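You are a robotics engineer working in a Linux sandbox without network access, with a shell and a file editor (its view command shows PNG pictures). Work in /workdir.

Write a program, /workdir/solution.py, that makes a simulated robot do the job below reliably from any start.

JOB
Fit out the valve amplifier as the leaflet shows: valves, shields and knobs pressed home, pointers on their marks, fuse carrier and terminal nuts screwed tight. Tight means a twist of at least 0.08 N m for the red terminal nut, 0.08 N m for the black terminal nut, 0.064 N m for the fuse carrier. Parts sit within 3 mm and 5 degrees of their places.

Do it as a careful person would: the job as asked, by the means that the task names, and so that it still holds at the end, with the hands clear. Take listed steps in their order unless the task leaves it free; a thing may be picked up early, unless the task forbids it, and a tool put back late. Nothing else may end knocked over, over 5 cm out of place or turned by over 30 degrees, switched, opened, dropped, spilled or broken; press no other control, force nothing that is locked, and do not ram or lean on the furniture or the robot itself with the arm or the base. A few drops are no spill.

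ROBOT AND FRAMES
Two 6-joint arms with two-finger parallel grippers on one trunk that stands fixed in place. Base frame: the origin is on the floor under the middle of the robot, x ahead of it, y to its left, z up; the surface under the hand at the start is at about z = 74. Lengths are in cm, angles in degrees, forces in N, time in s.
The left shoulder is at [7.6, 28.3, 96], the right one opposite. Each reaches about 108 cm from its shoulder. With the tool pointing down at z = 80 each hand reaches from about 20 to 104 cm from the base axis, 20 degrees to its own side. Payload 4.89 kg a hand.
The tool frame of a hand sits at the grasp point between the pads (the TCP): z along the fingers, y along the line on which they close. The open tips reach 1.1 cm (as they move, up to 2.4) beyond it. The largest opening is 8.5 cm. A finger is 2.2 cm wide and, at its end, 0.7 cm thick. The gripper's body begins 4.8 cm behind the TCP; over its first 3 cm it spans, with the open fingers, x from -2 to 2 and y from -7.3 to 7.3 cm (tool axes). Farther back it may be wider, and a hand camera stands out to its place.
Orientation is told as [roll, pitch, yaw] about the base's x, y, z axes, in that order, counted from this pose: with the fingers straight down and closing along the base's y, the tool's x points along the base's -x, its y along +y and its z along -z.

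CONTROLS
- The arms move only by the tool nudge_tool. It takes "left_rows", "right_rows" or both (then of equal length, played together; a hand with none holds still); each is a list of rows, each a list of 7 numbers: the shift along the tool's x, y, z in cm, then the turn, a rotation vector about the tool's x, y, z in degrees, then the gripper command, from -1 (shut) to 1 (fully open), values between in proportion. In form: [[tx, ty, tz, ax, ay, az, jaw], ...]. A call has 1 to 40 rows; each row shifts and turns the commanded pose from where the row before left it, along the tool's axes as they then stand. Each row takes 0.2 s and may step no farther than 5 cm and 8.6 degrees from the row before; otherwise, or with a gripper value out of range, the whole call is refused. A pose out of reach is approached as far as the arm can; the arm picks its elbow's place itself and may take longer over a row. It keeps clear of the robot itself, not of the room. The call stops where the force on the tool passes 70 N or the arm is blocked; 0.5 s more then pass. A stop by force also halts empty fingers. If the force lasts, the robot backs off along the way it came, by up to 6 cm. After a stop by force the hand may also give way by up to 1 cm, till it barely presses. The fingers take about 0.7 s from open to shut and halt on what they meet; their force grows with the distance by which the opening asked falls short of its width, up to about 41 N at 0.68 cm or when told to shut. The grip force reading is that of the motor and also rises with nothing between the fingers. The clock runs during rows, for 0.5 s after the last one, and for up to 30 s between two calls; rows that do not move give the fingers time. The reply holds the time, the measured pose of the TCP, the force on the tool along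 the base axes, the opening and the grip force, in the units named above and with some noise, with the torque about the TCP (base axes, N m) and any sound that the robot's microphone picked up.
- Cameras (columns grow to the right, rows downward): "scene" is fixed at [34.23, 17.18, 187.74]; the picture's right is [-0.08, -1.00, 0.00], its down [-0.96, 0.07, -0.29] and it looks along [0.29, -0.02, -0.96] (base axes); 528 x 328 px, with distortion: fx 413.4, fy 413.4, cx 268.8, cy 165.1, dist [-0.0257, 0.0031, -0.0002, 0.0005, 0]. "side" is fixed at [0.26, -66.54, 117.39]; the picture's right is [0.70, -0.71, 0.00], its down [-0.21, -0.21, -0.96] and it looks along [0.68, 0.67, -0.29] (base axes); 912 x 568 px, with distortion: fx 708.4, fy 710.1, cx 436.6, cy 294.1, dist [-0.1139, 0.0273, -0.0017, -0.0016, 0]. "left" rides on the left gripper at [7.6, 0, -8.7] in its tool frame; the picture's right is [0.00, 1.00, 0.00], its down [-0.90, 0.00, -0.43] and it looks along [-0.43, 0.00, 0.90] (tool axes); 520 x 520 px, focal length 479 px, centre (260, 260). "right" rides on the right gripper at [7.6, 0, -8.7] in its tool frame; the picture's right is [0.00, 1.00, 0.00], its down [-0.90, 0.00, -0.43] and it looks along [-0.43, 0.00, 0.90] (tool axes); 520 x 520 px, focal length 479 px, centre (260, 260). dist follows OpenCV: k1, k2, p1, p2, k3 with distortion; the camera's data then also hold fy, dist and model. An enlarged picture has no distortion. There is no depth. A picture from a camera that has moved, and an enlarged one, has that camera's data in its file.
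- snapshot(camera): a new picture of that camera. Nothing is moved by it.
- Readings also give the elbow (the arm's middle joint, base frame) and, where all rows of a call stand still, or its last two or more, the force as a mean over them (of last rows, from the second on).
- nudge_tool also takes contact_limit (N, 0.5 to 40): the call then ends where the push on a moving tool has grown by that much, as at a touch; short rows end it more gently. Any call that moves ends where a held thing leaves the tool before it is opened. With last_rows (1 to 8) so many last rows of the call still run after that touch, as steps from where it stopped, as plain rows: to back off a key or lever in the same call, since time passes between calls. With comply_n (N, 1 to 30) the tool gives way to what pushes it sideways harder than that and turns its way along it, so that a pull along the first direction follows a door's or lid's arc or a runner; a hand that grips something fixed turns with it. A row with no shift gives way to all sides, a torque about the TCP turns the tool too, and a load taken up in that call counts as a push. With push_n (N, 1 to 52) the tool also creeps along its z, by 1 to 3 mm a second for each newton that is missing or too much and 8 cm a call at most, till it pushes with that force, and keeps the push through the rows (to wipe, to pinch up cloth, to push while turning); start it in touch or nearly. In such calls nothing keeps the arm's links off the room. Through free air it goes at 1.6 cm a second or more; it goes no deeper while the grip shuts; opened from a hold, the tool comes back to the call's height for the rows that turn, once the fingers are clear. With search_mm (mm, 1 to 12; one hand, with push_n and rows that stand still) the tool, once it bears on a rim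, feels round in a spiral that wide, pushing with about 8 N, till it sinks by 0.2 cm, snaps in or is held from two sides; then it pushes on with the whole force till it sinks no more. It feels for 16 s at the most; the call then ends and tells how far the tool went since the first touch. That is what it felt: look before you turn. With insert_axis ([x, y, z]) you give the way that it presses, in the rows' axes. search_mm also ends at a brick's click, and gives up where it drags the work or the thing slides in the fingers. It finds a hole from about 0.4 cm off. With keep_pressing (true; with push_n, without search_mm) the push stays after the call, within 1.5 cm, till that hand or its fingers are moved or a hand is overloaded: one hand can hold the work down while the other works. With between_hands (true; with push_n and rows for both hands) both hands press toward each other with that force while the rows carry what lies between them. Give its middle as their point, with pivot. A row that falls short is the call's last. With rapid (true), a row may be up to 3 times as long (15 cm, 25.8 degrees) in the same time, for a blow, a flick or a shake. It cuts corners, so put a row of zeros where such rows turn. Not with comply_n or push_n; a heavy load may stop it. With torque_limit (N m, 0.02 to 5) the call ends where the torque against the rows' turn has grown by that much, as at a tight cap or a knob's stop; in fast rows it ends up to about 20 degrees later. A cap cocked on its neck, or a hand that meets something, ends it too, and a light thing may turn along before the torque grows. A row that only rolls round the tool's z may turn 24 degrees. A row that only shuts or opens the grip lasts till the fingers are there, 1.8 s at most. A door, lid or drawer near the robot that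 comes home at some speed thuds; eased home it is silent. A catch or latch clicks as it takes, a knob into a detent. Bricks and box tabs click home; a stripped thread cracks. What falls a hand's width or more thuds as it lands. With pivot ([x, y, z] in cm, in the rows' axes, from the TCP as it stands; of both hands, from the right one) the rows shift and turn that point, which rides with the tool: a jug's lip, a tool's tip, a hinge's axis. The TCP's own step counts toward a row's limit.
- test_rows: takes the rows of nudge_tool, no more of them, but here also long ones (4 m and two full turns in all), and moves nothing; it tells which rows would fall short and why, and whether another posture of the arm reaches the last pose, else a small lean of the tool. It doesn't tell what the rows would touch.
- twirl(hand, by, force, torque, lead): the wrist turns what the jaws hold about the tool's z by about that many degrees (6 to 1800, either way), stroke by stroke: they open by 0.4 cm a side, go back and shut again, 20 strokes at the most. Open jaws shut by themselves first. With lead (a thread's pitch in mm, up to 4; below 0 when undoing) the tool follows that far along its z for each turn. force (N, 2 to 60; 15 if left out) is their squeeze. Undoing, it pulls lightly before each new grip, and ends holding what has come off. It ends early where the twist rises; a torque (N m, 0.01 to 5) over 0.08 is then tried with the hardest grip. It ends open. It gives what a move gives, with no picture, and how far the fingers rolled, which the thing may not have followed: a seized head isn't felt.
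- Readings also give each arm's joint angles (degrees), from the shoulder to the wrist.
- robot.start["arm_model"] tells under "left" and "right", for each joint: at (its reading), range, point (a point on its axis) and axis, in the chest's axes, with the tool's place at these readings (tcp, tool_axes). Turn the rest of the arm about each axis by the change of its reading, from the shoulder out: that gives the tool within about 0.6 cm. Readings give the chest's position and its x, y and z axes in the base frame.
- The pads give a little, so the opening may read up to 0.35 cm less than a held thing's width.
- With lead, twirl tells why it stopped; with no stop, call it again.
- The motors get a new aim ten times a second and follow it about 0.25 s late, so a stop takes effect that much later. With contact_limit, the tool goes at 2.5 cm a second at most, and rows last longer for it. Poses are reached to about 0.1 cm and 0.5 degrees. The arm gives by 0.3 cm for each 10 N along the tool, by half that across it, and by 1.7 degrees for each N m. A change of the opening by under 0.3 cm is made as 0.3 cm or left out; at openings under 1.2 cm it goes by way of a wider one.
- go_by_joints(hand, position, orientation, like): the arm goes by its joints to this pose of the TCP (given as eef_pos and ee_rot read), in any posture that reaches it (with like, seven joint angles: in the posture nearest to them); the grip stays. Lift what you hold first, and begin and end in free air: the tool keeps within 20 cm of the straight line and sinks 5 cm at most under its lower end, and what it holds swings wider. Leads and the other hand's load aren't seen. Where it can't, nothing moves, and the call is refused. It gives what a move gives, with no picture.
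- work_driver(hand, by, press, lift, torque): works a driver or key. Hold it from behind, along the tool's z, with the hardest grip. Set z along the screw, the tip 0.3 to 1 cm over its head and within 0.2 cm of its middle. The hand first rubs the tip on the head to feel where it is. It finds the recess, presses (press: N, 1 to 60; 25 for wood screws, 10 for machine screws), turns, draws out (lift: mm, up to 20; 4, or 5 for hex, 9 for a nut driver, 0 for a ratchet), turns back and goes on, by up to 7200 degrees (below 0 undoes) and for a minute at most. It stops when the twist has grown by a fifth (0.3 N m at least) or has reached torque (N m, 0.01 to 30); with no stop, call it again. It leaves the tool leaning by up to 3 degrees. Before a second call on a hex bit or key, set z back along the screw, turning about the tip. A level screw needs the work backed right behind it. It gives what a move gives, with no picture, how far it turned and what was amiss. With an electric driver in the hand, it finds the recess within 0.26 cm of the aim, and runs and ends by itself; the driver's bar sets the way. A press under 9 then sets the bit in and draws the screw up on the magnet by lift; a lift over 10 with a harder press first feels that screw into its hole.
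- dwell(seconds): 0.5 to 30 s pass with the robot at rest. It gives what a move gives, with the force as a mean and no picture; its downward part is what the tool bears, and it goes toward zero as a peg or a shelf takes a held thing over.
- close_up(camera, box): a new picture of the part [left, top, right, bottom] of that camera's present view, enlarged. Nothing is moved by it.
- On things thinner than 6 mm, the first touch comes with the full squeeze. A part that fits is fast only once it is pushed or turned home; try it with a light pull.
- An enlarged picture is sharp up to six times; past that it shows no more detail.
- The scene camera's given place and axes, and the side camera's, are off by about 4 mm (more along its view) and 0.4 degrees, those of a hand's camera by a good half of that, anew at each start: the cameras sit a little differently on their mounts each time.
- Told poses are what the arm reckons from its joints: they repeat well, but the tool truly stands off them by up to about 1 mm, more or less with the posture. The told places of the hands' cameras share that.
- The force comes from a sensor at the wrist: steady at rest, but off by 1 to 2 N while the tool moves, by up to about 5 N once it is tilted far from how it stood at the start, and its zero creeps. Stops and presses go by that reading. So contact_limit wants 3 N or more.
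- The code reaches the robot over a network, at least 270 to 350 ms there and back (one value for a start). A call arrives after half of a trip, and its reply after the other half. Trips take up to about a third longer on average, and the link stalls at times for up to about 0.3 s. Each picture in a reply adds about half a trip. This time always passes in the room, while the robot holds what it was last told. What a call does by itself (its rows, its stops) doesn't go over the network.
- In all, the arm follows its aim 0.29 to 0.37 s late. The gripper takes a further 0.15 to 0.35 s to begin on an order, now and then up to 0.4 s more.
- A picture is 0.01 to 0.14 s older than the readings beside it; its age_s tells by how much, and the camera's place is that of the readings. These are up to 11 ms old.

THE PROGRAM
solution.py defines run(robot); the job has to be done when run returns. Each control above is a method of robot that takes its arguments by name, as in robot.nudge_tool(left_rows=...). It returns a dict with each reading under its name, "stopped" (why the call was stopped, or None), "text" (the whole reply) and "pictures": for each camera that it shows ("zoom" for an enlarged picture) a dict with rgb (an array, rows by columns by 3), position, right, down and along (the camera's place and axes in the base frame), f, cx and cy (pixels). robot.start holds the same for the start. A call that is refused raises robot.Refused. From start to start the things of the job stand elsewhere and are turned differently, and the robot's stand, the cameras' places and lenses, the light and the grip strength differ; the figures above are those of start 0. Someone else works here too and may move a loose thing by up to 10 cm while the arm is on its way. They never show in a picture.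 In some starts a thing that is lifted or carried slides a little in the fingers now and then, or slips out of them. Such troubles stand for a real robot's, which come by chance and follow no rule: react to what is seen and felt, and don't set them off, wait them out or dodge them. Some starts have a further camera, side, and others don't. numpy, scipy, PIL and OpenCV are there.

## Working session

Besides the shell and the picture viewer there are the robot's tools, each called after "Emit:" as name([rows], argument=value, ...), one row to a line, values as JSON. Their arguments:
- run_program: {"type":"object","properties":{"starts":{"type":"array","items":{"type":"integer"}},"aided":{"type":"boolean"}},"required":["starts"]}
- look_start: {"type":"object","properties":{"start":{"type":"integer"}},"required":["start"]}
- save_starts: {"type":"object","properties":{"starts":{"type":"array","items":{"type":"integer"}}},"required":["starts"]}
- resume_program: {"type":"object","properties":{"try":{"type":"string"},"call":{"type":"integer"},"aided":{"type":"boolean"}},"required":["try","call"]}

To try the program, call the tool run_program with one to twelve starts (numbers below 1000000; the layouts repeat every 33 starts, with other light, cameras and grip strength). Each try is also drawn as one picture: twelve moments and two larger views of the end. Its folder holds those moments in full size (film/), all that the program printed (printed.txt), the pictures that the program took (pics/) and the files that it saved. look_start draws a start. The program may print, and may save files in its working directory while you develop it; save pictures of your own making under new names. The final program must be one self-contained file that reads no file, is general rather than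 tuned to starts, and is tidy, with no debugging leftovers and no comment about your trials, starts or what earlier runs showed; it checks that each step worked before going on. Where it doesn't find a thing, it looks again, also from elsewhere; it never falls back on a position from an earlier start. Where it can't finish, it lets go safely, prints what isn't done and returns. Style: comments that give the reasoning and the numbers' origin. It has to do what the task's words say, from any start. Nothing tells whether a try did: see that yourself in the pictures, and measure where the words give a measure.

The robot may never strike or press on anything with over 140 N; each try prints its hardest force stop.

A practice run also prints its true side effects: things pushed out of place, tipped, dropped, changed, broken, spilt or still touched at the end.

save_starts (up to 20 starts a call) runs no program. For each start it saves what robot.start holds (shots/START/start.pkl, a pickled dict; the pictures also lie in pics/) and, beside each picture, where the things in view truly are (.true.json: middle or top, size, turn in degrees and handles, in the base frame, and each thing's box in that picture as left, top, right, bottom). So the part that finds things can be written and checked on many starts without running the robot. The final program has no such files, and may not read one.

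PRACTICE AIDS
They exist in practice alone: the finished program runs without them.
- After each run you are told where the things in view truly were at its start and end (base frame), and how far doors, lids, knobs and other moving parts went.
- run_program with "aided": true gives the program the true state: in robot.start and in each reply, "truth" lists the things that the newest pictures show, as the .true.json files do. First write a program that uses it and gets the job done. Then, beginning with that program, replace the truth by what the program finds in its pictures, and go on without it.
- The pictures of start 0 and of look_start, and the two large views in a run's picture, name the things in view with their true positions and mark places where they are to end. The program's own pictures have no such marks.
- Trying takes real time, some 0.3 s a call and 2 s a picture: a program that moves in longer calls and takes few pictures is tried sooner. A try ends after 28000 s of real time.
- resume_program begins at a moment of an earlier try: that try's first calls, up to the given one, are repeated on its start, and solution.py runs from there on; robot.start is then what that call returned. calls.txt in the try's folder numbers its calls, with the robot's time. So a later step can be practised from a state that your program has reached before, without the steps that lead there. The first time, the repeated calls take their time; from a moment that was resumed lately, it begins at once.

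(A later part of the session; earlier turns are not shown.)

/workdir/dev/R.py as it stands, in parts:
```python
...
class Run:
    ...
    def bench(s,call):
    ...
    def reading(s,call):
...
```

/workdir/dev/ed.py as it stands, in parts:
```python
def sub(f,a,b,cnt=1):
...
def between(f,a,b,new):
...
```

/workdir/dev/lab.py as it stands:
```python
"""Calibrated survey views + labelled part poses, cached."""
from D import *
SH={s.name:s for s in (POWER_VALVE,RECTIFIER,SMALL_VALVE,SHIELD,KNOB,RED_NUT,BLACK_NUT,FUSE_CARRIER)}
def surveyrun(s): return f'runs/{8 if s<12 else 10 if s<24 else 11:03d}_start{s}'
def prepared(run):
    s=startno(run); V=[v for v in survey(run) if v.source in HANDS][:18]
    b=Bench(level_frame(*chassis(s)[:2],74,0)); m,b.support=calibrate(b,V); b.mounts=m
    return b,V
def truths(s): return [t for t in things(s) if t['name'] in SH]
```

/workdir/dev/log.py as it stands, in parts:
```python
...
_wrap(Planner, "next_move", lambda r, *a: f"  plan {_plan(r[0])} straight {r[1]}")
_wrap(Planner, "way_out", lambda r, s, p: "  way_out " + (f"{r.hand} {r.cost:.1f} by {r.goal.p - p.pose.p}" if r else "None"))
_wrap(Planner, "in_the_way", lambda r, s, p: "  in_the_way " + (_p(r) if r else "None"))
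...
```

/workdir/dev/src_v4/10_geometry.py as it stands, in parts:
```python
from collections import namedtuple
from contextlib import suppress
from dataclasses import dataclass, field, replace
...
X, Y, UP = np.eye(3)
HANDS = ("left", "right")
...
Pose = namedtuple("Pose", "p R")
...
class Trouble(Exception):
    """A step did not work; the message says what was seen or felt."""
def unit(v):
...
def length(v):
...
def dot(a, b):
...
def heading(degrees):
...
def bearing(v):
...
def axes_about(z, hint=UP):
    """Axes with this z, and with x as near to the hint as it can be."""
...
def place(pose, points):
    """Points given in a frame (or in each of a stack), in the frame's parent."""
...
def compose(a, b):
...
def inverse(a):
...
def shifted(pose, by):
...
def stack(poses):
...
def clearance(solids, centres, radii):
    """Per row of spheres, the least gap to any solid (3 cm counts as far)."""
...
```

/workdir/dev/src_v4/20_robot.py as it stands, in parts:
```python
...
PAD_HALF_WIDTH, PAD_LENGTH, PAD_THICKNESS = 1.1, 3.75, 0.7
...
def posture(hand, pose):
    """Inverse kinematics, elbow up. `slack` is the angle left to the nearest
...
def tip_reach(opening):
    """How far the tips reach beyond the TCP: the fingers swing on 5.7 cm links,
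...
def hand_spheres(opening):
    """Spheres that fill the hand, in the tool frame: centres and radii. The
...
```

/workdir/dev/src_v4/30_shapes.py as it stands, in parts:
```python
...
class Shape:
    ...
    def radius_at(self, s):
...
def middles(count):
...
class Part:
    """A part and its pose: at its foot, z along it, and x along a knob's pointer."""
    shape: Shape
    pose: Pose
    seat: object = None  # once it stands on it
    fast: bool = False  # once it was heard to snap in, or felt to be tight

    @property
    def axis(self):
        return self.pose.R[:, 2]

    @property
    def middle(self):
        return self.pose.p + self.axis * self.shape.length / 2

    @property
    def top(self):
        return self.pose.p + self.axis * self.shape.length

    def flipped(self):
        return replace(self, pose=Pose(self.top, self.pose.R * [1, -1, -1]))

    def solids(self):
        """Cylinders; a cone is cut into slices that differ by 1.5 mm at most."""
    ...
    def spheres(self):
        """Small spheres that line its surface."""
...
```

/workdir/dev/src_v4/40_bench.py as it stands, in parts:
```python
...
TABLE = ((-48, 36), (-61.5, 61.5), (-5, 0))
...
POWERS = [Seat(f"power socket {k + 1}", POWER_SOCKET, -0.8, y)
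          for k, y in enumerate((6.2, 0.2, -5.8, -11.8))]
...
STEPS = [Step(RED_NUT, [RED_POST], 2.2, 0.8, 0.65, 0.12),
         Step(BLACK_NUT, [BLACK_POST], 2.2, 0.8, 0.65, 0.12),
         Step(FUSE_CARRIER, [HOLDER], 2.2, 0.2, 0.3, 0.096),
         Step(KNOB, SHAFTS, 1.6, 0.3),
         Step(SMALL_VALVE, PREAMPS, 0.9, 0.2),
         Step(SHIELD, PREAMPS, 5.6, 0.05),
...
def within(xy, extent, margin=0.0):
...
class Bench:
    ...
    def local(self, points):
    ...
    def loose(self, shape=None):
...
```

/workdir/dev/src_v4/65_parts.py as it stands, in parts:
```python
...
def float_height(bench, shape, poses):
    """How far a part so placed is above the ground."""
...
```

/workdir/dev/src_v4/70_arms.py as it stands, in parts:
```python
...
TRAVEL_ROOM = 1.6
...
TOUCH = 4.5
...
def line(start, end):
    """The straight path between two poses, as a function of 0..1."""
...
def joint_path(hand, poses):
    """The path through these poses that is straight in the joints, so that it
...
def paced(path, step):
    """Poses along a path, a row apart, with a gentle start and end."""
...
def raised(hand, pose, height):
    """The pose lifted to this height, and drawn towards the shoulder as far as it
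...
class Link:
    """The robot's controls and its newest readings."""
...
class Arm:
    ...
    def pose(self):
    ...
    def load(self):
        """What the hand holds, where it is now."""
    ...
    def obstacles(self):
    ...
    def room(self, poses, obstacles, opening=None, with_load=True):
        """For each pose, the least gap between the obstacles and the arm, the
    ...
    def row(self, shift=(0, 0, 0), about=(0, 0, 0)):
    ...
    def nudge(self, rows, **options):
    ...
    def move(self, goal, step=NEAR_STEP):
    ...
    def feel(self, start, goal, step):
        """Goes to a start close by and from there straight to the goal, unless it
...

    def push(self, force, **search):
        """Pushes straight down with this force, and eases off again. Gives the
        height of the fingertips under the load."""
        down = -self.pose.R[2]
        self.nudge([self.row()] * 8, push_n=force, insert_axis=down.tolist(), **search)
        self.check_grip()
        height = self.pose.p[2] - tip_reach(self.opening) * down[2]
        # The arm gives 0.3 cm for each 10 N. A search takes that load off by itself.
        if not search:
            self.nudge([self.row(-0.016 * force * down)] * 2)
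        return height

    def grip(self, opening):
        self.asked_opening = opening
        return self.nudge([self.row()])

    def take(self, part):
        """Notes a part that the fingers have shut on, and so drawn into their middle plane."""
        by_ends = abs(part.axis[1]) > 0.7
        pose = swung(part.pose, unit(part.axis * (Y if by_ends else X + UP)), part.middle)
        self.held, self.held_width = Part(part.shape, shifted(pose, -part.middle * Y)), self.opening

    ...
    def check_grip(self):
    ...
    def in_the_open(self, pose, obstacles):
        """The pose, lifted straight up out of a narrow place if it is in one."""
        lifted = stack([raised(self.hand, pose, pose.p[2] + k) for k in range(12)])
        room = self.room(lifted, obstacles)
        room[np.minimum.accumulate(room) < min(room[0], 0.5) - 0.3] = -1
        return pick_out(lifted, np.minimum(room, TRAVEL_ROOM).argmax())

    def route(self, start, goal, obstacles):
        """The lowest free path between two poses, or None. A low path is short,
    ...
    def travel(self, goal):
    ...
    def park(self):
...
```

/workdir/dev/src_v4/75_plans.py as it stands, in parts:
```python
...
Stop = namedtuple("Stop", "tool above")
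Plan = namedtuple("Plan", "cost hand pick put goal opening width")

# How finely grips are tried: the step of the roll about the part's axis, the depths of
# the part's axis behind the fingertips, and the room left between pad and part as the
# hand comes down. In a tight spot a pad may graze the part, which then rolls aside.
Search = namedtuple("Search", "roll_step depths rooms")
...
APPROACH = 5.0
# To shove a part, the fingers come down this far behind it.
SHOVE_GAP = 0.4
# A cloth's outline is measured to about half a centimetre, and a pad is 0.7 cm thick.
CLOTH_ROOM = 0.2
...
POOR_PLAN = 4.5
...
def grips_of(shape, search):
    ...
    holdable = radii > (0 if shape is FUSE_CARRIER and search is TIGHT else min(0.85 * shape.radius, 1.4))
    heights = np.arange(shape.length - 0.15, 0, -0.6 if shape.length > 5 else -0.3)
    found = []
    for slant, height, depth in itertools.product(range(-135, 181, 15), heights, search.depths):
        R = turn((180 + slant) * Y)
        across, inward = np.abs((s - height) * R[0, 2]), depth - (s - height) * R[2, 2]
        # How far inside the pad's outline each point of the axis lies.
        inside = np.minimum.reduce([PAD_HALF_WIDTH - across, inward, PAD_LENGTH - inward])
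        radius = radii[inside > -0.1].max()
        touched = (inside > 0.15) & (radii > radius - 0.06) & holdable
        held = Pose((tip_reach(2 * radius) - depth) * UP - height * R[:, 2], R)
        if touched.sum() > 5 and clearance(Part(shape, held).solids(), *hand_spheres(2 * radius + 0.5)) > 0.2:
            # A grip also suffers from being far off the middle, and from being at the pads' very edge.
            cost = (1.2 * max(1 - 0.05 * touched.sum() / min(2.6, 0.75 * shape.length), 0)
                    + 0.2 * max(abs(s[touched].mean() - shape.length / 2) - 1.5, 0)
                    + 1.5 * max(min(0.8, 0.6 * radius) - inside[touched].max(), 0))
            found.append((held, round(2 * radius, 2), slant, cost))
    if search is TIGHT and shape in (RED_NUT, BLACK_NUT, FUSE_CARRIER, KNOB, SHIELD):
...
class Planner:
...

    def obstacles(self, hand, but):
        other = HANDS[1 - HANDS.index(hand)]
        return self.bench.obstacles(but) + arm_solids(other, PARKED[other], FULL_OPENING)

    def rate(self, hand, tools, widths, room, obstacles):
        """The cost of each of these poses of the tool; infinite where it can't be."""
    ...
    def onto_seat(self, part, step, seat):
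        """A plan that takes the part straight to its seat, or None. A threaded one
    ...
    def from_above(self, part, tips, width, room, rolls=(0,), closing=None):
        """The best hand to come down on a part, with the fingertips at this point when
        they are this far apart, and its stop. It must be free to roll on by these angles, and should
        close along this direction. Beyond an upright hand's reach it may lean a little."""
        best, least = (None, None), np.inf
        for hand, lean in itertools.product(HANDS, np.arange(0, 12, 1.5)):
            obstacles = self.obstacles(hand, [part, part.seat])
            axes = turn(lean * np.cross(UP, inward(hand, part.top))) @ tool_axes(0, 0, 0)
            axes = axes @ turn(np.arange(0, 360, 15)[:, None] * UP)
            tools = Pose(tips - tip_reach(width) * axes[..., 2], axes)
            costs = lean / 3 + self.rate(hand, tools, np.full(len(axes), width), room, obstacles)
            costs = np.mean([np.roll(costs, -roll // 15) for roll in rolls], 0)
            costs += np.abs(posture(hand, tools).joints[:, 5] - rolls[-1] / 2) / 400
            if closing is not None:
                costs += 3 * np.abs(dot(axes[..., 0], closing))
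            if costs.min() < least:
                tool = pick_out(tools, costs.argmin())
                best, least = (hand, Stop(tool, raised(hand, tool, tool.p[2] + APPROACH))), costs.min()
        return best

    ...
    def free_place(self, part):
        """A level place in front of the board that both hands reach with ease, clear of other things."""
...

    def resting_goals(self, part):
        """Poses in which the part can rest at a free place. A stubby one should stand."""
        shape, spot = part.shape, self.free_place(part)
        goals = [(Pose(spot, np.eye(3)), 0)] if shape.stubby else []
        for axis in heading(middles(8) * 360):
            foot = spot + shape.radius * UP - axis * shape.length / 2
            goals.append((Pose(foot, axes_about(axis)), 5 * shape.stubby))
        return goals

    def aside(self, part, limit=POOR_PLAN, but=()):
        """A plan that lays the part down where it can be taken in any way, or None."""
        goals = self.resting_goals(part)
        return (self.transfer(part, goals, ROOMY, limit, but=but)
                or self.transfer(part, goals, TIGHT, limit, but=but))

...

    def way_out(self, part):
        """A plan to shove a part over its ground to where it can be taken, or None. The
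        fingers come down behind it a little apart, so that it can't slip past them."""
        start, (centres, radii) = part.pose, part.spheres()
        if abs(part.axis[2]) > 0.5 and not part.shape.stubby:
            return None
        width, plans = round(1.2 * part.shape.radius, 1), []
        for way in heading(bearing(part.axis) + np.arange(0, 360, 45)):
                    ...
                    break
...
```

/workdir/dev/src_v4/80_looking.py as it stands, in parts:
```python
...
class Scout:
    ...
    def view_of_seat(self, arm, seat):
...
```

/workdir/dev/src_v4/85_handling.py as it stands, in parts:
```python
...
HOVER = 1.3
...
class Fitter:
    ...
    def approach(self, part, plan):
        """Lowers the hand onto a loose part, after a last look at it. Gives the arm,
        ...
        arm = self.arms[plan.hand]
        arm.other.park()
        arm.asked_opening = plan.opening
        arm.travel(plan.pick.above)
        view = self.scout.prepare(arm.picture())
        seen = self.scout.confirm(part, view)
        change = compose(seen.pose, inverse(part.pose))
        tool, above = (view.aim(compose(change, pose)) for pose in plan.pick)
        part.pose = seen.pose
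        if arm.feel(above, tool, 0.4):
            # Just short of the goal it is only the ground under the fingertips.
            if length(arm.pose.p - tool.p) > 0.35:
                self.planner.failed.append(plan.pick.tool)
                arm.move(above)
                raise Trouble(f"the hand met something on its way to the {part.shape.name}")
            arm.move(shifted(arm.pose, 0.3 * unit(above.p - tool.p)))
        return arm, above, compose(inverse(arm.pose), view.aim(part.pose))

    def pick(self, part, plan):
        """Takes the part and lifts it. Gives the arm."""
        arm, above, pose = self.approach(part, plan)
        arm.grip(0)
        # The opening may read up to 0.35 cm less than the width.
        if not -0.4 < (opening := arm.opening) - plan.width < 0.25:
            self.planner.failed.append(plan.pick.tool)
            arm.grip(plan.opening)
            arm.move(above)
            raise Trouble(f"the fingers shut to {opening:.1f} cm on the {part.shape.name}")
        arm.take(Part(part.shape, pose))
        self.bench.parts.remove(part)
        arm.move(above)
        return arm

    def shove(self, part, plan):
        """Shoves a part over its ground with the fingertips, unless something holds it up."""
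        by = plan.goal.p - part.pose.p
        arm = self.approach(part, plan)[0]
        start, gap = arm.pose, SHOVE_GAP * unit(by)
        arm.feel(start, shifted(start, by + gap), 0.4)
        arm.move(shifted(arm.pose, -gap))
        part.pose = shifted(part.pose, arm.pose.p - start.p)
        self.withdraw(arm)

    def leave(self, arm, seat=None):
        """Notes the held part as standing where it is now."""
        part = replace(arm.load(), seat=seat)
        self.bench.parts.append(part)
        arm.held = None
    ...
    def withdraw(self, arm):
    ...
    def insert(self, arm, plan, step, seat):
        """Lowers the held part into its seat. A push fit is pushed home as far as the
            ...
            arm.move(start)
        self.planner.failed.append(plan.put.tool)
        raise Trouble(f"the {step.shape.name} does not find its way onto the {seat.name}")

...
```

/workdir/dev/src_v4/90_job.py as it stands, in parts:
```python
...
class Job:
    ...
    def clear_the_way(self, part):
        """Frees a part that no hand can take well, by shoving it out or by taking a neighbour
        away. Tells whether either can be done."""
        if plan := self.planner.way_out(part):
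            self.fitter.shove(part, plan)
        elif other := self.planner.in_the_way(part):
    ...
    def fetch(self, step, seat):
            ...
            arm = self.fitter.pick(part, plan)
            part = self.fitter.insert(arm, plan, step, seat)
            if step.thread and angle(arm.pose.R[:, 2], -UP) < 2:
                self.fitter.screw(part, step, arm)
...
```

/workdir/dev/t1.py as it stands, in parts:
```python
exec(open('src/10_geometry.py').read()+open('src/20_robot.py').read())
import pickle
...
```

View /workdir/view/a.png

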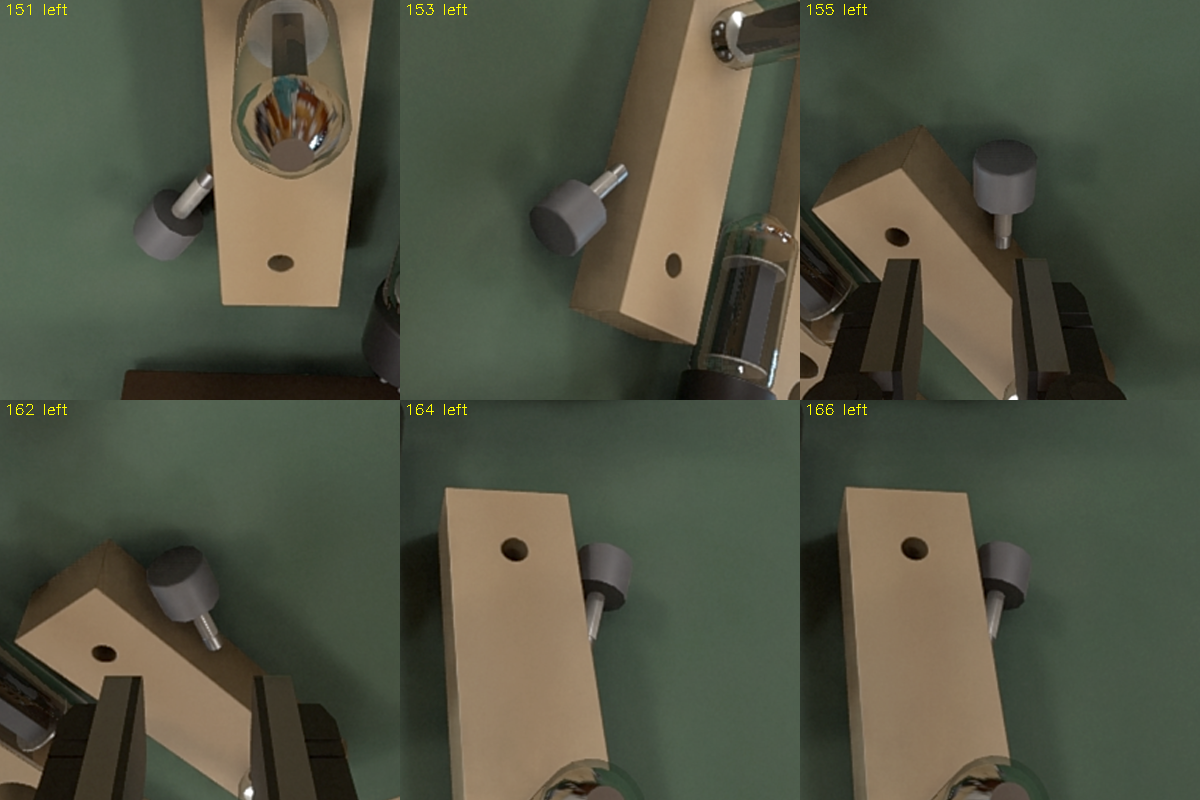

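```bash
cd /workdir/dev; cat S.py; cat cached.py | head -30; cat > x1.py <<'E'
from R import *
r=Run('018_start103'); b=r.bench(434)
class FakeRobot: start=r.reading(434)
link=Link(FakeRobot); arms={h:Arm(h,link,b) for h in HANDS}; arms['left'].other,arms['right'].other=arms['right'],arms['left']
part=b.loose()[0]; ax=unit(np.array([1,0,-0.03])); part.pose=Pose(np.array([58.93,-47.22,75.55])-ax*part.shape.length/2,axes_about(ax))
P=Planner(b); step=STEPS[-1]; plan=P.onto_seat(part,step,POWERS[3]); print(plan.hand,plan.cost,plan.pick.tool.p,plan.put.tool.p,posture('right',plan.pick.above).joints,posture('right',plan.put.tool).joints)
a=arms['right']; a.take(Part(part.shape,compose(inverse(plan.pick.tool),part.pose))); b.parts.remove(part)
goal=raised('right',plan.put.tool,plan.put.tool.p[2]+1.1+HOVER); obs=a.obstacles()
print(a.pose.p,posture('right',a.pose).joints,a.room(stack([a.pose,goal]),obs))
s,e=(a.in_the_open(p,obs) for p in (a.pose,goal)); print(s.p,e.p,a.room(stack([s,e]),obs))
print(a.route(s,e,obs))
for height in (0,13,23,36):
    h=height+74; path=joint_path('right',[s,raised('right',s,h),raised('right',e,h),e]); poses=path(np.linspace(0,1,70)); print(height,a.room(poses,obs).round(1))
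E
python x1.py
```

```text
"""from S import *  -> everything of the present sources."""
import sys,glob
sys.path.insert(0,'/workdir/dev')
for _f in sorted(glob.glob('/workdir/src/*.py')):
    exec(compile(open(_f).read(),_f,'exec'),globals())
np.set_printoptions(precision=2,suppress=True,linewidth=200)
from lab import *
def cached(s):
    d=pickle.load(open(f'/workdir/dev/cache/{s}.pkl','rb')); b=Bench(Pose(*d['frame'])); b.leaflet=Pose(*d['leaflet'])
    b.parts=[Part(SH[n],Pose(*p)) for n,p in d['parts']]; b.cloths=[Heap(b.frame,c,f) for c,f in d['cloths']]
    b.mounts={h:Pose(*m) for h,m in d['mounts'].items()}
    for p in b.parts:
        t=min((t for t in truths(s) if t['name']==p.shape.name),key=lambda t:length(p.middle-t['centre']))
        a=p.axis
        if p.shape.length<2:
            a=np.cos(np.radians(t['tilt']))*UP+np.sin(np.radians(t['tilt']))*(heading(t['yaw']+90.) if t['tilt']>60 else heading(180.))
        elif t['tilt']>45: a=np.cos(np.radians(t['tilt']))*UP+np.sin(np.radians(t['tilt']))*unit(a*[1,1,0])
        else: a=UP
        p.pose=Pose(np.array(t['centre'])+[0,0,.03]-a*p.shape.length/2,axes_about(a,heading(t['yaw']+90.)))
    return b
def slant(p):
    h = compose(inverse(p.put.tool), p.goal).R[:, 2]
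    return "ends" if abs(h[1]) > .7 else round(float(np.degrees(np.arctan2(-h[0], -h[2]))))
right 2.5135676513825738 [ 57.51 -46.76  77.31] [ 70.36 -13.84  83.46] [-11.45  33.39  94.99  98.59 108.9   -2.55] [ 17.98  48.72 112.14 219.59 105.53   9.24]
[ 57.62 -46.77  82.35] [-11.37  33.54  94.7   98.35 109.05  -2.61] [2.95 1.25]
[ 57.62 -46.77  82.35] [ 70.36 -13.84  86.86] [2.95 1.61]
None
0 [ 3.   3.   3.   2.9  2.9  2.9  2.6  2.3  1.9  1.5  1.2  0.9  0.7  0.5  0.3  0.1 -0.1 -0.2 -0.4 -0.5 -0.6 -0.6 -0.6 -0.6 -0.6 -0.6 -0.6 -0.7 -0.7 -0.6 -0.6 -0.6 -0.6 -0.6 -0.6 -0.6 -0.6 -0.6 -0.5
 -0.3 -0.2 -0.   0.1  0.3  0.5  0.7  0.9  1.2  1.3  1.   1.   1.1  0.7  0.3 -0.2 -0.1 -0.2  0.  -0.2 -0.5 -0.1  0.3  0.6  0.7  0.4  0.7  1.   1.4  1.8  1.6]
13 [3.  3.  3.  3.  3.  3.  3.  3.  3.  3.  3.  3.  3.  3.  3.  3.  3.  3.  3.  3.  3.  3.  2.8 2.6 2.5 2.3 2.1 2.  1.8 1.7 1.6 1.5 1.4 1.4 1.3 1.3 1.2 1.2 1.3 1.3 1.  0.8 0.9 1.2 1.4 1.6 1.9 2.  2.1
 2.2 2.1 2.  1.4 0.9 0.6 0.4 0.4 0.6 0.1 0.  0.3 0.7 1.  0.9 0.7 1.  1.3 1.7 2.  1.6]
23 [3.  3.  3.  3.  3.  3.  3.  3.  3.  3.  3.  3.  3.  3.  3.  3.  3.  3.  3.  3.  3.  3.  3.  3.  3.  3.  3.  3.  3.  3.  3.  3.  3.  3.  3.  3.  3.  3.  3.  3.  3.  3.  3.  3.  3.  3.  3.  3.  3.
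 3.  3.  3.  3.  3.  3.  3.  3.  3.  3.  3.  3.  3.  3.  2.8 2.2 1.8 1.6 1.5 1.6 1.6]
36 [3.  3.  3.  3.  3.  3.  3.  3.  3.  3.  3.  3.  3.  3.  3.  3.  3.  3.  3.  3.  3.  3.  3.  3.  3.  3.  3.  3.  3.  3.  3.  3.  3.  3.  3.  3.  3.  3.  3.  3.  3.  3.  3.  3.  3.  3.  3.  3.  3.
 3.  3.  3.  3.  3.  3.  3.  3.  3.  3.  3.  3.  3.  3.  3.  3.  2.4 1.6 1.4 1.5 1.6]
```

```bash
cd /workdir/dev; python n.py 018_start115 60 142 -v 2>/dev/null | cut -c1-200 | head -90 || true; cd ..; python dev/n.py 018_start115 60 142 -v | cut -c1-200 | head -70
```

```text
[64 t329] measured(2) 0.61 black terminal nut [55.37 6.11 74.73] ax[-0. 0. 1.] moved 0.07 mark 0.50
[64 t329] plan right slant 0 lean 0 cost 0.2 w 1.96/3.06 straight True
[67 t340] confirm [-0.01 -0.14 -0. ] 0.0 merit 0.72
[68 t345] . nudge r [55.23 6.09 76.91] F [-0.2 0.1 0.7] w 3.15
[69 t346] take w 1.96 off -0.06 0.00
[71 t351] . nudge r [69.03 -0.28 87.37] F [-0.3 0.2 0. ] w 0.0 heard: thud; stopped in row 7 (right hand): the held thing left the tool; the commanded pose is now the measured one
[71 t351] TROUBLE the black terminal nut has slipped out of the fingers
[77 t362] find_parts 1 of 1 black terminal nut [66.69 2.83 75.48] ax[ 0.05 -0.02 -1. ]
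[82 t377] measured(2) 0.70 black terminal nut [66.65 2.95 75.54] ax[ 0. 0.01 -1. ] moved 0.15 mark 0.50
[82 t377] plan None straight False
[82 t377] way_out None
[82 t377] in_the_way None
[82 t377] TROUBLE no hand can get at the black terminal nut
[86 t389] measured(2) 0.70 black terminal nut [66.61 2.97 75.55] ax[ 0.01 0.01 -1. ] moved 0.04 mark 0.50
[86 t389] plan None straight False
[86 t389] way_out None
[86 t389] in_the_way None
[90 t408] confirm [ 0.06 -0.18 -0. ] 0.1 merit 0.72
[91 t412] . nudge r [64.95 3.29 77.21] F [-3.1 3.3 2.9] w 2.13
[92 t414] take w 1.92 off 0.08 0.01
[96 t427] . nudge r [50.8 0.5 77.2] F [ 1.2 -0.8 -0.4] w 1.92
[97 t429] . nudge r [50.88 0.45 76.69] F [ 1.5 -1.2 0.1] w 1.92 TOUCH r9
[104 t447] measured(2) 0.60 black terminal nut [49.4 1.13 74.88] ax[-0.91 0.41 0.01] moved 0.23 mark 0.50
[104 t447] plan right slant 45 lean 44 cost 1.3 w 1.96/3.06 straight True
[107 t458] confirm [ 0.05 -0.15 -0. ] 1.2 merit 0.48
[108 t463] . nudge r [48.42 1.5 76.64] F [-3. 2.3 2.2] w 3.08
[109 t465] take w 1.84 off 0.06 0.00
[116 t488] side 98 apart
[116 t488] in_hand(2) foot [0.04 0.05 2.46] d [0.01 0.05 0.01] turn [ 0. 3.8 -0. ] edges [0.79, 0.22]
[121 t504] side 92 apart
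[121 t504] in_hand(2) foot [-0.01 0.03 2.52] d [-0.05 -0.02 0.06] turn [-0. 0.5 0. ] edges [0.76, 0.31]
[122 t507] . nudge r [ 83.07 -15.99 83.63] F [-0.9 2.5 3.2] w 1.84 TOUCH r13
[123 t510] . nudge r {'push_n': 7} [ 83.06 -15.99 83.64] F [-1.1 2.7 6.9] w 1.84
[129 t526] side 93 apart
[129 t526] in_hand(2) foot [0.12 0.03 2.18] d [ 0.13 -0. -0.34] turn [-0.1 -5.6 0.1] edges [0.64, 0.79]
[134 t541] side 97 apart
[134 t541] in_hand(2) foot [0.12 0.02 2.21] d [-0. -0.01 0.02] turn [-0. -0.8 0. ] edges [0.58, 0.77]
[135 t545] . nudge r [ 83.51 -15.76 83.05] F [-0.6 2.3 2.2] w 1.84 TOUCH r15
[138 t548] on_seat(1) [0.03 0.01 0.57] tilt [0.5 0.2] yaw 0.0 edges 0.80 bare 0.22
[142 t559] . nudge r [ 84.85 -15. 84.39] F [-0.3 -0.5 1. ] w 3.04
[64 t329] measured(2) 0.61 black terminal nut [55.37 6.11 74.73] ax[-0. 0. 1.] moved 0.07 mark 0.50
[64 t329] plan right slant 0 lean 0 cost 0.2 w 1.96/3.06 straight True
[67 t340] confirm [-0.01 -0.14 -0. ] 0.0 merit 0.72
[68 t345] . nudge r [55.23 6.09 76.91] F [-0.2 0.1 0.7] w 3.15
[69 t346] take w 1.96 off -0.06 0.00
[71 t351] . nudge r [69.03 -0.28 87.37] F [-0.3 0.2 0. ] w 0.0 heard: thud; stopped in row 7 (right hand): the held thing left the tool; the commanded pose is now the measured one
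[71 t351] TROUBLE the black terminal nut has slipped out of the fingers
[77 t362] find_parts 1 of 1 black terminal nut [66.69 2.83 75.48] ax[ 0.05 -0.02 -1. ]
[82 t377] measured(2) 0.70 black terminal nut [66.65 2.95 75.54] ax[ 0. 0.01 -1. ] moved 0.15 mark 0.50
[82 t377] plan None straight False
[82 t377] way_out None
[82 t377] in_the_way None
[82 t377] TROUBLE no hand can get at the black terminal nut
[86 t389] measured(2) 0.70 black terminal nut [66.61 2.97 75.55] ax[ 0.01 0.01 -1. ] moved 0.04 mark 0.50
[86 t389] plan None straight False
[86 t389] way_out None
[86 t389] in_the_way None
[90 t408] confirm [ 0.06 -0.18 -0. ] 0.1 merit 0.72
[91 t412] . nudge r [64.95 3.29 77.21] F [-3.1 3.3 2.9] w 2.13
[92 t414] take w 1.92 off 0.08 0.01
[96 t427] . nudge r [50.8 0.5 77.2] F [ 1.2 -0.8 -0.4] w 1.92
[97 t429] . nudge r [50.88 0.45 76.69] F [ 1.5 -1.2 0.1] w 1.92 TOUCH r9
[104 t447] measured(2) 0.60 black terminal nut [49.4 1.13 74.88] ax[-0.91 0.41 0.01] moved 0.23 mark 0.50
[104 t447] plan right slant 45 lean 44 cost 1.3 w 1.96/3.06 straight True
[107 t458] confirm [ 0.05 -0.15 -0. ] 1.2 merit 0.48
[108 t463] . nudge r [48.42 1.5 76.64] F [-3. 2.3 2.2] w 3.08
[109 t465] take w 1.84 off 0.06 0.00
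[116 t488] side 98 apart
[116 t488] in_hand(2) foot [0.04 0.05 2.46] d [0.01 0.05 0.01] turn [ 0. 3.8 -0. ] edges [0.79, 0.22]
[121 t504] side 92 apart
[121 t504] in_hand(2) foot [-0.01 0.03 2.52] d [-0.05 -0.02 0.06] turn [-0. 0.5 0. ] edges [0.76, 0.31]
[122 t507] . nudge r [ 83.07 -15.99 83.63] F [-0.9 2.5 3.2] w 1.84 TOUCH r13
[123 t510] . nudge r {'push_n': 7} [ 83.06 -15.99 83.64] F [-1.1 2.7 6.9] w 1.84
[129 t526] side 93 apart
[129 t526] in_hand(2) foot [0.12 0.03 2.18] d [ 0.13 -0. -0.34] turn [-0.1 -5.6 0.1] edges [0.64, 0.79]
[134 t541] side 97 apart
[134 t541] in_hand(2) foot [0.12 0.02 2.21] d [-0. -0.01 0.02] turn [-0. -0.8 0. ] edges [0.58, 0.77]
[135 t545] . nudge r [ 83.51 -15.76 83.05] F [-0.6 2.3 2.2] w 1.84 TOUCH r15
[138 t548] on_seat(1) [0.03 0.01 0.57] tilt [0.5 0.2] yaw 0.0 edges 0.80 bare 0.22
[142 t559] . nudge r [ 84.85 -15. 84.39] F [-0.3 -0.5 1. ] w 3.04
```

```bash
cd /workdir/dev; cat build.py; grep -l _RESUME *.py; cat st.py | head -20; cat dry.py | head -60; cat fake.py | head -80
```

```text
"""Concatenate src/*.py (and optional dev footers) into a file."""
import sys,glob
def source(extra=()):
    parts=[open(f).read().strip('\n') for f in sorted(glob.glob('/workdir/src/*.py'))]+[open(f).read() for f in extra]
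    return '\n\n\n'.join(parts)+'\n'
if __name__=='__main__':
    open('/workdir/solution.py','w').write(source(sys.argv[1:]))
    compile(open('/workdir/solution.py').read(),'solution.py','exec')
log.py
import sys,re,glob,numpy as np
res={}
for f in sorted(glob.glob('/workdir/runs/'+sys.argv[1]+'/notes.txt')):
    for l in open(f):
        if '] ==' in l: h=l.split('==')[1].split('->')[0].strip(); continue
        if ' plan ' in l and 'slant' in l: sl=re.search(r'slant (\S+)',l)[1]
        m=re.search(r'in_hand\((\d)\) foot \[(.*?)\].*turn \[(.*?)\] edges (.*)',l)
        if m:
            p=np.array(m[2].split(),float); t=np.array(m[3].split(),float)
            if m[1]=='1': one=(p,t)
            else:
                a=np.radians(float(sl)); d=p-one[0]
                res.setdefault(h,[]).append(f"{f.split('/')[-2][-2:]} s{sl} x{d[0]*np.cos(a)-d[2]*np.sin(a):+.2f} y{d[1]:+.2f} p{t[1]-one[1][1]:+.1f} e{m[4].split()[1][:-1]}")
for k,v in res.items(): print(k,' | '.join(v))
"""Kinematic dry run of the whole job, with perception stubbed."""
import sys,os,time; sys.path.insert(0,'/workdir/dev')
import cached as C, S
from fake import Fake
G=S.__dict__; globals().update({k:v for k,v in G.items() if not k.startswith('__')})
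class F(Fake):
    width=0; job=None
    def nudge_tool(s,**kw):
        r=super().nudge_tool(**kw); r['stopped']=None; r['heard']='snap' if 'push_n' in kw else ''
        for h in HANDS:
            if h+'_rows' in kw and r[h+'_grip_width']<.01: r[h+'_grip_width']=s.width
        return r
    def twirl(s,hand,**k):
        s.r=dict(s.r); s.r[hand+'_grip_width']=2.9; s.r['stopped']='torque'; s.r['fingers rolled']=10; s.r['t']+=160; return s.r
G['measured']=lambda b,p,v:(Part(p.shape,shifted(p.pose,UP*max(0,-float_height(b,p.shape,stack([p.pose]))[0]))),.8); G['way_up_is_clear']=lambda *a:True; G['in_hand']=lambda h,v:(h,.8); G['bareness']=lambda *a:0
G['seen_on_seat']=lambda b,st,seat,v:(Part(st.shape,b.home(st,seat)),.8); G['merit']=lambda *a:0
Scout.confirm=lambda s,p,v:p
def prep(s,v): v.depth=np.full((260,260),np.inf); return v
Scout.prepare=prep; Scout.put_right=lambda s,v,*a:prep(s,v); G['fitted']=lambda p,*a,**k:(p,0)
pick=Fitter.pick
def pk(s,part,plan): os.environ.get("V") and print("  pick",part.shape.name,s.bench.local(part.middle),part.axis,plan.hand,round(plan.cost,1),plan.width); s.arms['left'].link.robot.width=plan.width; return pick(s,part,plan)
Fitter.pick=pk
_feel=Arm.feel
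Arm.feel=lambda s,a,b,step:_feel(s,a,shifted(b,.6*UP) if sys._getframe(1).f_code.co_name=='insert' else b,step)
ti=Trouble.__init__
def tr(s,*a): ti(s,*a); print('   TROUBLE',*a,[f.name for f in __import__('traceback').extract_stack()][-6:-1])
Trouble.__init__=tr
for s in map(int,sys.argv[1:]):
    t0=time.time(); r=F(s,G); b=C.cached(s); job=Job(r); job.bench.__dict__.update(b.__dict__); job.scout.survey=lambda:None
    try: job.work(); job.finish()
    except Trouble as t: print('STOP',t)
    print(s,'left',len(job.to_do),'robot time',r.r['t'],'cpu',round(time.time()-t0),flush=True)
"""A kinematic stand-in for the robot (no physics, blank pictures)."""
import pickle, numpy as np
from scipy.spatial.transform import Rotation
class Fake:
    class Refused(Exception): pass
    def __init__(s,start,G):
        s.start=pickle.load(open(f'/workdir/shots/{start}/start.pkl','rb')); s.G=G
        s.r={k:v for k,v in s.start.items() if k!='pictures'}; s.r['pictures']={}
    def nudge_tool(s,**kw):
        G=s.G
        for h in G['HANDS']:
            rows=kw.get(h+'_rows')
            if not rows: continue
            p=np.array(s.r[h+'_eef_pos']); R=G['tool_axes'](*s.r[h+'_ee_rot'])
            assert len(rows)<=40
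            for r in rows:
                assert np.linalg.norm(r[:3])<=5 and (np.linalg.norm(r[3:6])<=8.6 or np.linalg.norm(r[3:5])<1e-6),r
                p=p+R@r[:3]; R=R@G['turn'](np.array(r[3:6]))
            s.r=dict(s.r); s.r[h+'_eef_pos']=p; s.r[h+'_ee_rot']=Rotation.from_matrix(R@np.diag([-1,1,-1.])).as_euler('xyz',degrees=True)
            s.r[h+'_grip_width']=(r[6]+1)*4.25; s.r['t']=round(s.r['t']+0.2*len(rows)+0.9,1)
        return s.r
    def close_up(s,camera,box): return {"pictures":{"zoom":s.snapshot(camera)["pictures"][camera]},"stopped":None}
    def snapshot(s,camera):
        G=s.G; pic=dict(s.start['pictures'][camera])
        if camera in G['HANDS']:
            c=G['compose'](G['Pose'](np.array(s.r[camera+'_eef_pos']),G['tool_axes'](*s.r[camera+'_ee_rot'])),G['CAMERA'])
            pic.update(position=c.p,right=c.R[:,0],down=c.R[:,1],along=c.R[:,2])
        return {'pictures':{camera:pic},'stopped':None}
```

```bash
cd /workdir; cat > /tmp/e1.py <<'E'
import sys; sys.path.insert(0,'/workdir/dev')
from ed import *
G='src/10_geometry.py'; A='src/70_arms.py'; P='src/75_plans.py'; H='src/85_handling.py'; J='src/90_job.py'
sub(G,'from contextlib import suppress','from contextlib import contextmanager, suppress')
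# --- arms
between(A,'    def push(self, force, **search):','    def grip(self','''    def push(self, force, **search):
        """Pushes straight down with this force, and eases off again. Gives the
        height of the fingertips under the load."""
        down = -self.pose.R[2]
        # The tool creeps the faster the more force is missing, so a hard push
        # is made in two stages, lest it overshoot.
        for stage in (force / 2, force) if force > 35 else (force,):
            self.nudge([self.row()] * 8, push_n=stage, insert_axis=down.tolist(), **search)
        self.check_grip()
        height = self.pose.p[2] - tip_reach(self.opening) * down[2]
        # The arm gives 0.3 cm for each 10 N. A search takes that load off by itself.
        if not search:
            self.nudge([self.row(-0.016 * force * down)] * 2)
        return height

    def wipe(self, by):
        """Shifts the tool slowly while it bears down lightly on what it touches."""
        rows = [self.row()] * 3 + self.rows(paced(line(self.pose, shifted(self.pose, by)), 0.25))
        self.nudge(rows + [self.row()] * 3, push_n=TOUCH, insert_axis=(-self.pose.R[2]).tolist())

''')
sub(A,'np.minimum(room, TRAVEL_ROOM).argmax())','np.minimum(room, TRAVEL_ROOM + 0.4).argmax())')
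# --- plans
sub(P,'''Plan = namedtuple("Plan", "cost hand pick put goal opening width")
''','''Plan = namedtuple("Plan", "cost hand pick put goal opening width")
# A stroke moves a part over its ground with the shut fingertips. They come down at `pick`,
# behind the part to shove it or on top of it to roll it, and shift `by` so much.
Stroke = namedtuple("Stroke", "cost hand pick by rolls opening", defaults=[0])
''')
sub(P,'''# To shove a part, the fingers come down this far behind it.
SHOVE_GAP = 0.4
''','''# To shove a part, the fingers come down this far behind it. Shut, they are twice as thick
# as a pad and the link behind it.
SHOVE_GAP, SHUT_THICKNESS = 0.4, 2.7
''')
sub(P,'''        radius = radii[inside > -0.1].max()
''','''        radius = radii[inside > -0.25].max()
''')
sub(P,'''    def obstacles(self, hand, but):''','''    @contextmanager
    def trying(self, stop):
        """Notes a stop as one to avoid if what is done there goes wrong."""
        try:
            yield
        except Trouble:
            self.failed.append(stop.tool)
            raise

    def obstacles(self, hand, but):''')
sub(P,'''                costs += 3 * np.abs(dot(axes[..., 0], closing))''','''                costs += 30 * np.maximum(np.abs(dot(axes[..., 0], closing)) - 0.13, 0)''')
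between(P,'    def resting_goals(self','    def aside(self','''    def resting_goals(self, part):
        """Poses in which the part can rest at a free place, with their costs. A stubby one had best
        stand; it lies halfway through being turned over, and stays on its head only if it must."""
        shape, spot = part.shape, self.free_place(part)
        standing = Pose(spot, np.eye(3))
        on_its_head = Pose(spot + shape.length * UP, axes_about(-UP))
        goals = [(standing, 0), (on_its_head, POOR_PLAN)] if shape.stubby else []
        for axis in heading(middles(8) * 360):
            foot = spot + shape.radius * UP - axis * shape.length / 2
            goals.append((Pose(foot, axes_about(axis)), 2 * shape.stubby))
        return goals

''')
between(P,'    def way_out(self',None,'''    def can_slide(self, part, by):
        """Whether the part can shift so much on level ground. It must not get any closer
        to what it touches already, though a cloth gives way."""
        centres, radii = part.spheres()
        path = line(part.pose, shifted(part.pose, by))(np.linspace(0, 1, 9))
        centres = centres + 0.2 * UP + (path.p - part.pose.p)[:, None]
        gaps = [clearance(solids, centres, radii) for solids in (self.bench.obstacles([part]), self.bench.cloths)]
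        return (all(gap.min() > min(gap[0], 0) - give for gap, give in zip(gaps, (0.1, 0.7)))
                and np.ptp(float_height(self.bench, part.shape, path)) < 0.2
                and within(self.bench.local(part.middle + by), TABLE, -part.shape.length))

    def stroke(self, part, tips, closing, by, rolls, cost):
        """The stroke that starts with the fingertips at this point, or None."""
        hand, stop = self.from_above(part, tips, 0, 0.05, closing=closing)
        if hand is None:
            return None
        tools = line(stop.tool, shifted(stop.tool, by))(np.linspace(0, 1, 9))
        obstacles, (centres, radii) = self.obstacles(hand, [part]), hand_spheres(0)
        cost += self.rate(hand, tools, np.zeros(9), 0.05, obstacles).mean() / 4
        room = clearance(obstacles + part.solids(), place(stop.tool, centres), radii)
        return Stroke(cost, hand, stop, by, rolls) if room > 0.12 and np.isfinite(cost) else None

    def strokes(self, part, way, distance):
        """The strokes that move a part this way, the better ones first."""
        centres, radii = part.spheres()
        aside, skew = np.cross(UP, way), length(np.cross(way, part.axis)) * part.lies
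        if part.lies and skew > 0.99:
            # Rolled, it moves half as far as the fingers and so falls back under them. It has
            # to stay 3 mm short of their edge, or it would be squeezed out.
            shape = part.shape
            widest = np.mean([s for s in np.linspace(0, shape.length, 50) if shape.radius_at(s) > 0.97 * shape.radius])
            top, reach = part.pose.p + widest * part.axis + (shape.radius + 0.3) * UP, PAD_HALF_WIDTH - 0.3
            for behind in reach * np.linspace(1, -0.5, 6):
                yield self.stroke(part, top - behind * way, aside, 2 * (behind + reach) * way, True, 1.5 - behind / 2)
        # Shoved askew, it turns and rolls on, to end who knows where.
        back = (dot(centres - part.middle, way) - radii).min() - SHUT_THICKNESS / 2 - SHOVE_GAP
        tips = np.append((part.middle + back * way)[:2], (centres[:, 2] - radii).min() + 0.4)
        for offset in (0, 0.45, -0.45, 0.9, -0.9):
            yield self.stroke(part, tips + offset * aside, way, (distance + SHOVE_GAP) * way, False,
                              distance / 10 + 2 * skew + abs(offset))

    def way_out(self, part):
        """The best stroke that brings a part to where it can be taken, or nearer to that; or None.
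        It goes along or across the part, or along the bench, as the walls do."""
        if not part.lies and not part.shape.stubby:
            return None
        lines, found = [self.bench.frame.R[:, 0]] + [part.axis] * int(part.lies), []
        for way in heading(np.add.outer(bearing(np.array(lines)), np.arange(0, 360, 90)).ravel()):
            for distance in itertools.takewhile(lambda distance: self.can_slide(part, distance * way), (3, 6, 9)):
                stroke = next(filter(None, self.strokes(part, way, distance)), None)
                onward = stroke and self.aside(replace(part, pose=shifted(part.pose, distance * way)), but=[part])
                if onward:
                    found.append(stroke._replace(cost=stroke.cost + onward.cost))
                if onward or not stroke:
                    break
        return min(found, key=lambda stroke: stroke.cost, default=None)
''')
sub('src/30_shapes.py','''    def flipped(self):''','''    @property
    def lies(self):
        return abs(self.axis[2]) < 0.5

    def flipped(self):''')
# --- handling
between(H,'        if arm.feel(above, tool, 0.4):\n            # Just short','        return arm, above, compose','''        if arm.feel(above, tool, 0.4):
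            # Just short of the goal it is only the ground under the fingertips. They
            # need a little room, since they reach farther as they shut.
            if length(arm.pose.p - tool.p) > 0.35:
                arm.move(above)
                raise Trouble(f"the hand met something on its way to the {part.shape.name}")
            arm.move(shifted(arm.pose, (0.08 + 0.15 * (plan.opening > 3)) * unit(above.p - tool.p)))
''')
between(H,'    def pick(self, part, plan):','    def leave(self','''    def pick(self, part, plan):
        """Takes the part and lifts it. Gives the arm."""
        with self.planner.trying(plan.pick):
            arm, above, pose = self.approach(part, plan)
            arm.grip(0)
            # The opening may read up to 0.35 cm less than the width.
            if not -0.4 < (opening := arm.opening) - plan.width < 0.25:
                arm.grip(plan.opening)
                arm.move(above)
                raise Trouble(f"the fingers shut to {opening:.1f} cm on the {part.shape.name}")
            arm.take(Part(part.shape, pose))
            self.bench.parts.remove(part)
            arm.move(above)
        return arm

    def stroke(self, part, plan):
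        """Rolls or shoves a part over its ground, unless something holds it up."""
        with self.planner.trying(plan.pick):
            arm = self.approach(part, plan)[0]
        start = arm.pose
        if not plan.rolls:
            arm.feel(start, shifted(start, plan.by), 0.4)
            arm.move(shifted(arm.pose, -SHOVE_GAP * unit(plan.by)))
        elif arm.feel(start, shifted(start, -0.7 * UP), 0.1):
            arm.wipe(plan.by)
        part.pose = shifted(part.pose, (arm.pose.p - start.p) * (X + Y) / (1 + plan.rolls))
        self.withdraw(arm)

''')
sub(H,'''        self.planner.failed.append(plan.put.tool)
''','')
sub(H,'''        arm.other.park()
        arm.travel(shifted(stop.above, 0.5 * UP))
        arm.grip(width and width + 1.1)
        view = self.scout.view_of_seat(arm, part.seat)
        tool, above = map(view.aim, stop)
        if arm.feel(above, tool, 0.3) and width and arm.pose.p[2] > tool.p[2] + 0.4:
            self.planner.failed.append(stop.tool)
            raise Trouble(f"the hand met something on its way to the {part.shape.name}")
''','''        arm.other.park()
        with self.planner.trying(stop):
            arm.travel(shifted(stop.above, 0.5 * UP))
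            arm.grip(width and width + 1.1)
            view = self.scout.view_of_seat(arm, part.seat)
            tool, above = map(view.aim, stop)
            if arm.feel(above, tool, 0.3) and width and arm.pose.p[2] > tool.p[2] + 0.4:
                raise Trouble(f"the hand met something on its way to the {part.shape.name}")
''')
sub(J,'''            part = self.fitter.insert(arm, plan, step, seat)
''','''            with self.planner.trying(plan.put):
                part = self.fitter.insert(arm, plan, step, seat)
''')
sub(J,'self.fitter.shove(part, plan)','self.fitter.stroke(part, plan)')
sub(J,'by shoving it out or','by shoving or rolling it out or')
sub('dev/log.py','''f"{r.hand} {r.cost:.1f} by {r.goal.p - p.pose.p}"''','''f"{r.hand} {r.cost:.1f} by {r.by} rolls {r.rolls}"''')
E
python /tmp/e1.py; sed -n '/def approach/,/def pick/p' src/85_handling.py; python -c "
import numpy as np
t=lambda o: np.sqrt(5.7**2-(3.72-(8.5-o)/2)**2)-3.24
for w in (.53,1.77,1.96,2.1,2.47,2.77,2.9,3.26,4.18): print(w,[round(t(w)-t(w+2*r),2) for r in (.1,.25,.3,.55)])"
```

```text
    def approach(self, part, plan):
        """Lowers the hand onto a loose part, after a last look at it. Gives the arm,
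        the pose from which it came down, and the part's pose in the tool frame."""
        arm = self.arms[plan.hand]
        arm.other.park()
        arm.asked_opening = plan.opening
        arm.travel(plan.pick.above)
        view = self.scout.prepare(arm.picture())
        seen = self.scout.confirm(part, view)
        change = compose(seen.pose, inverse(part.pose))
        tool, above = (view.aim(compose(change, pose)) for pose in plan.pick)
        part.pose = seen.pose
        if arm.feel(above, tool, 0.4):
            # Just short of the goal it is only the ground under the fingertips. They
            # need a little room, since they reach farther as they shut.
            if length(arm.pose.p - tool.p) > 0.35:
                arm.move(above)
                raise Trouble(f"the hand met something on its way to the {part.shape.name}")
            arm.move(shifted(arm.pose, (0.08 + 0.15 * (plan.opening > 3)) * unit(above.p - tool.p)))
        return arm, above, compose(inverse(arm.pose), view.aim(part.pose))

    def pick(self, part, plan):
0.53 [np.float64(-0.0), np.float64(-0.01), np.float64(-0.01), np.float64(0.0)]
1.77 [np.float64(0.01), np.float64(0.02), np.float64(0.03), np.float64(0.06)]
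1.96 [np.float64(0.01), np.float64(0.03), np.float64(0.03), np.float64(0.07)]
2.1 [np.float64(0.01), np.float64(0.03), np.float64(0.04), np.float64(0.08)]
2.47 [np.float64(0.01), np.float64(0.04), np.float64(0.05), np.float64(0.1)]
2.77 [np.float64(0.02), np.float64(0.04), np.float64(0.05), np.float64(0.11)]
2.9 [np.float64(0.02), np.float64(0.05), np.float64(0.06), np.float64(0.12)]
3.26 [np.float64(0.02), np.float64(0.06), np.float64(0.07), np.float64(0.14)]
4.18 [np.float64(0.03), np.float64(0.08), np.float64(0.09), np.float64(0.19)]
```

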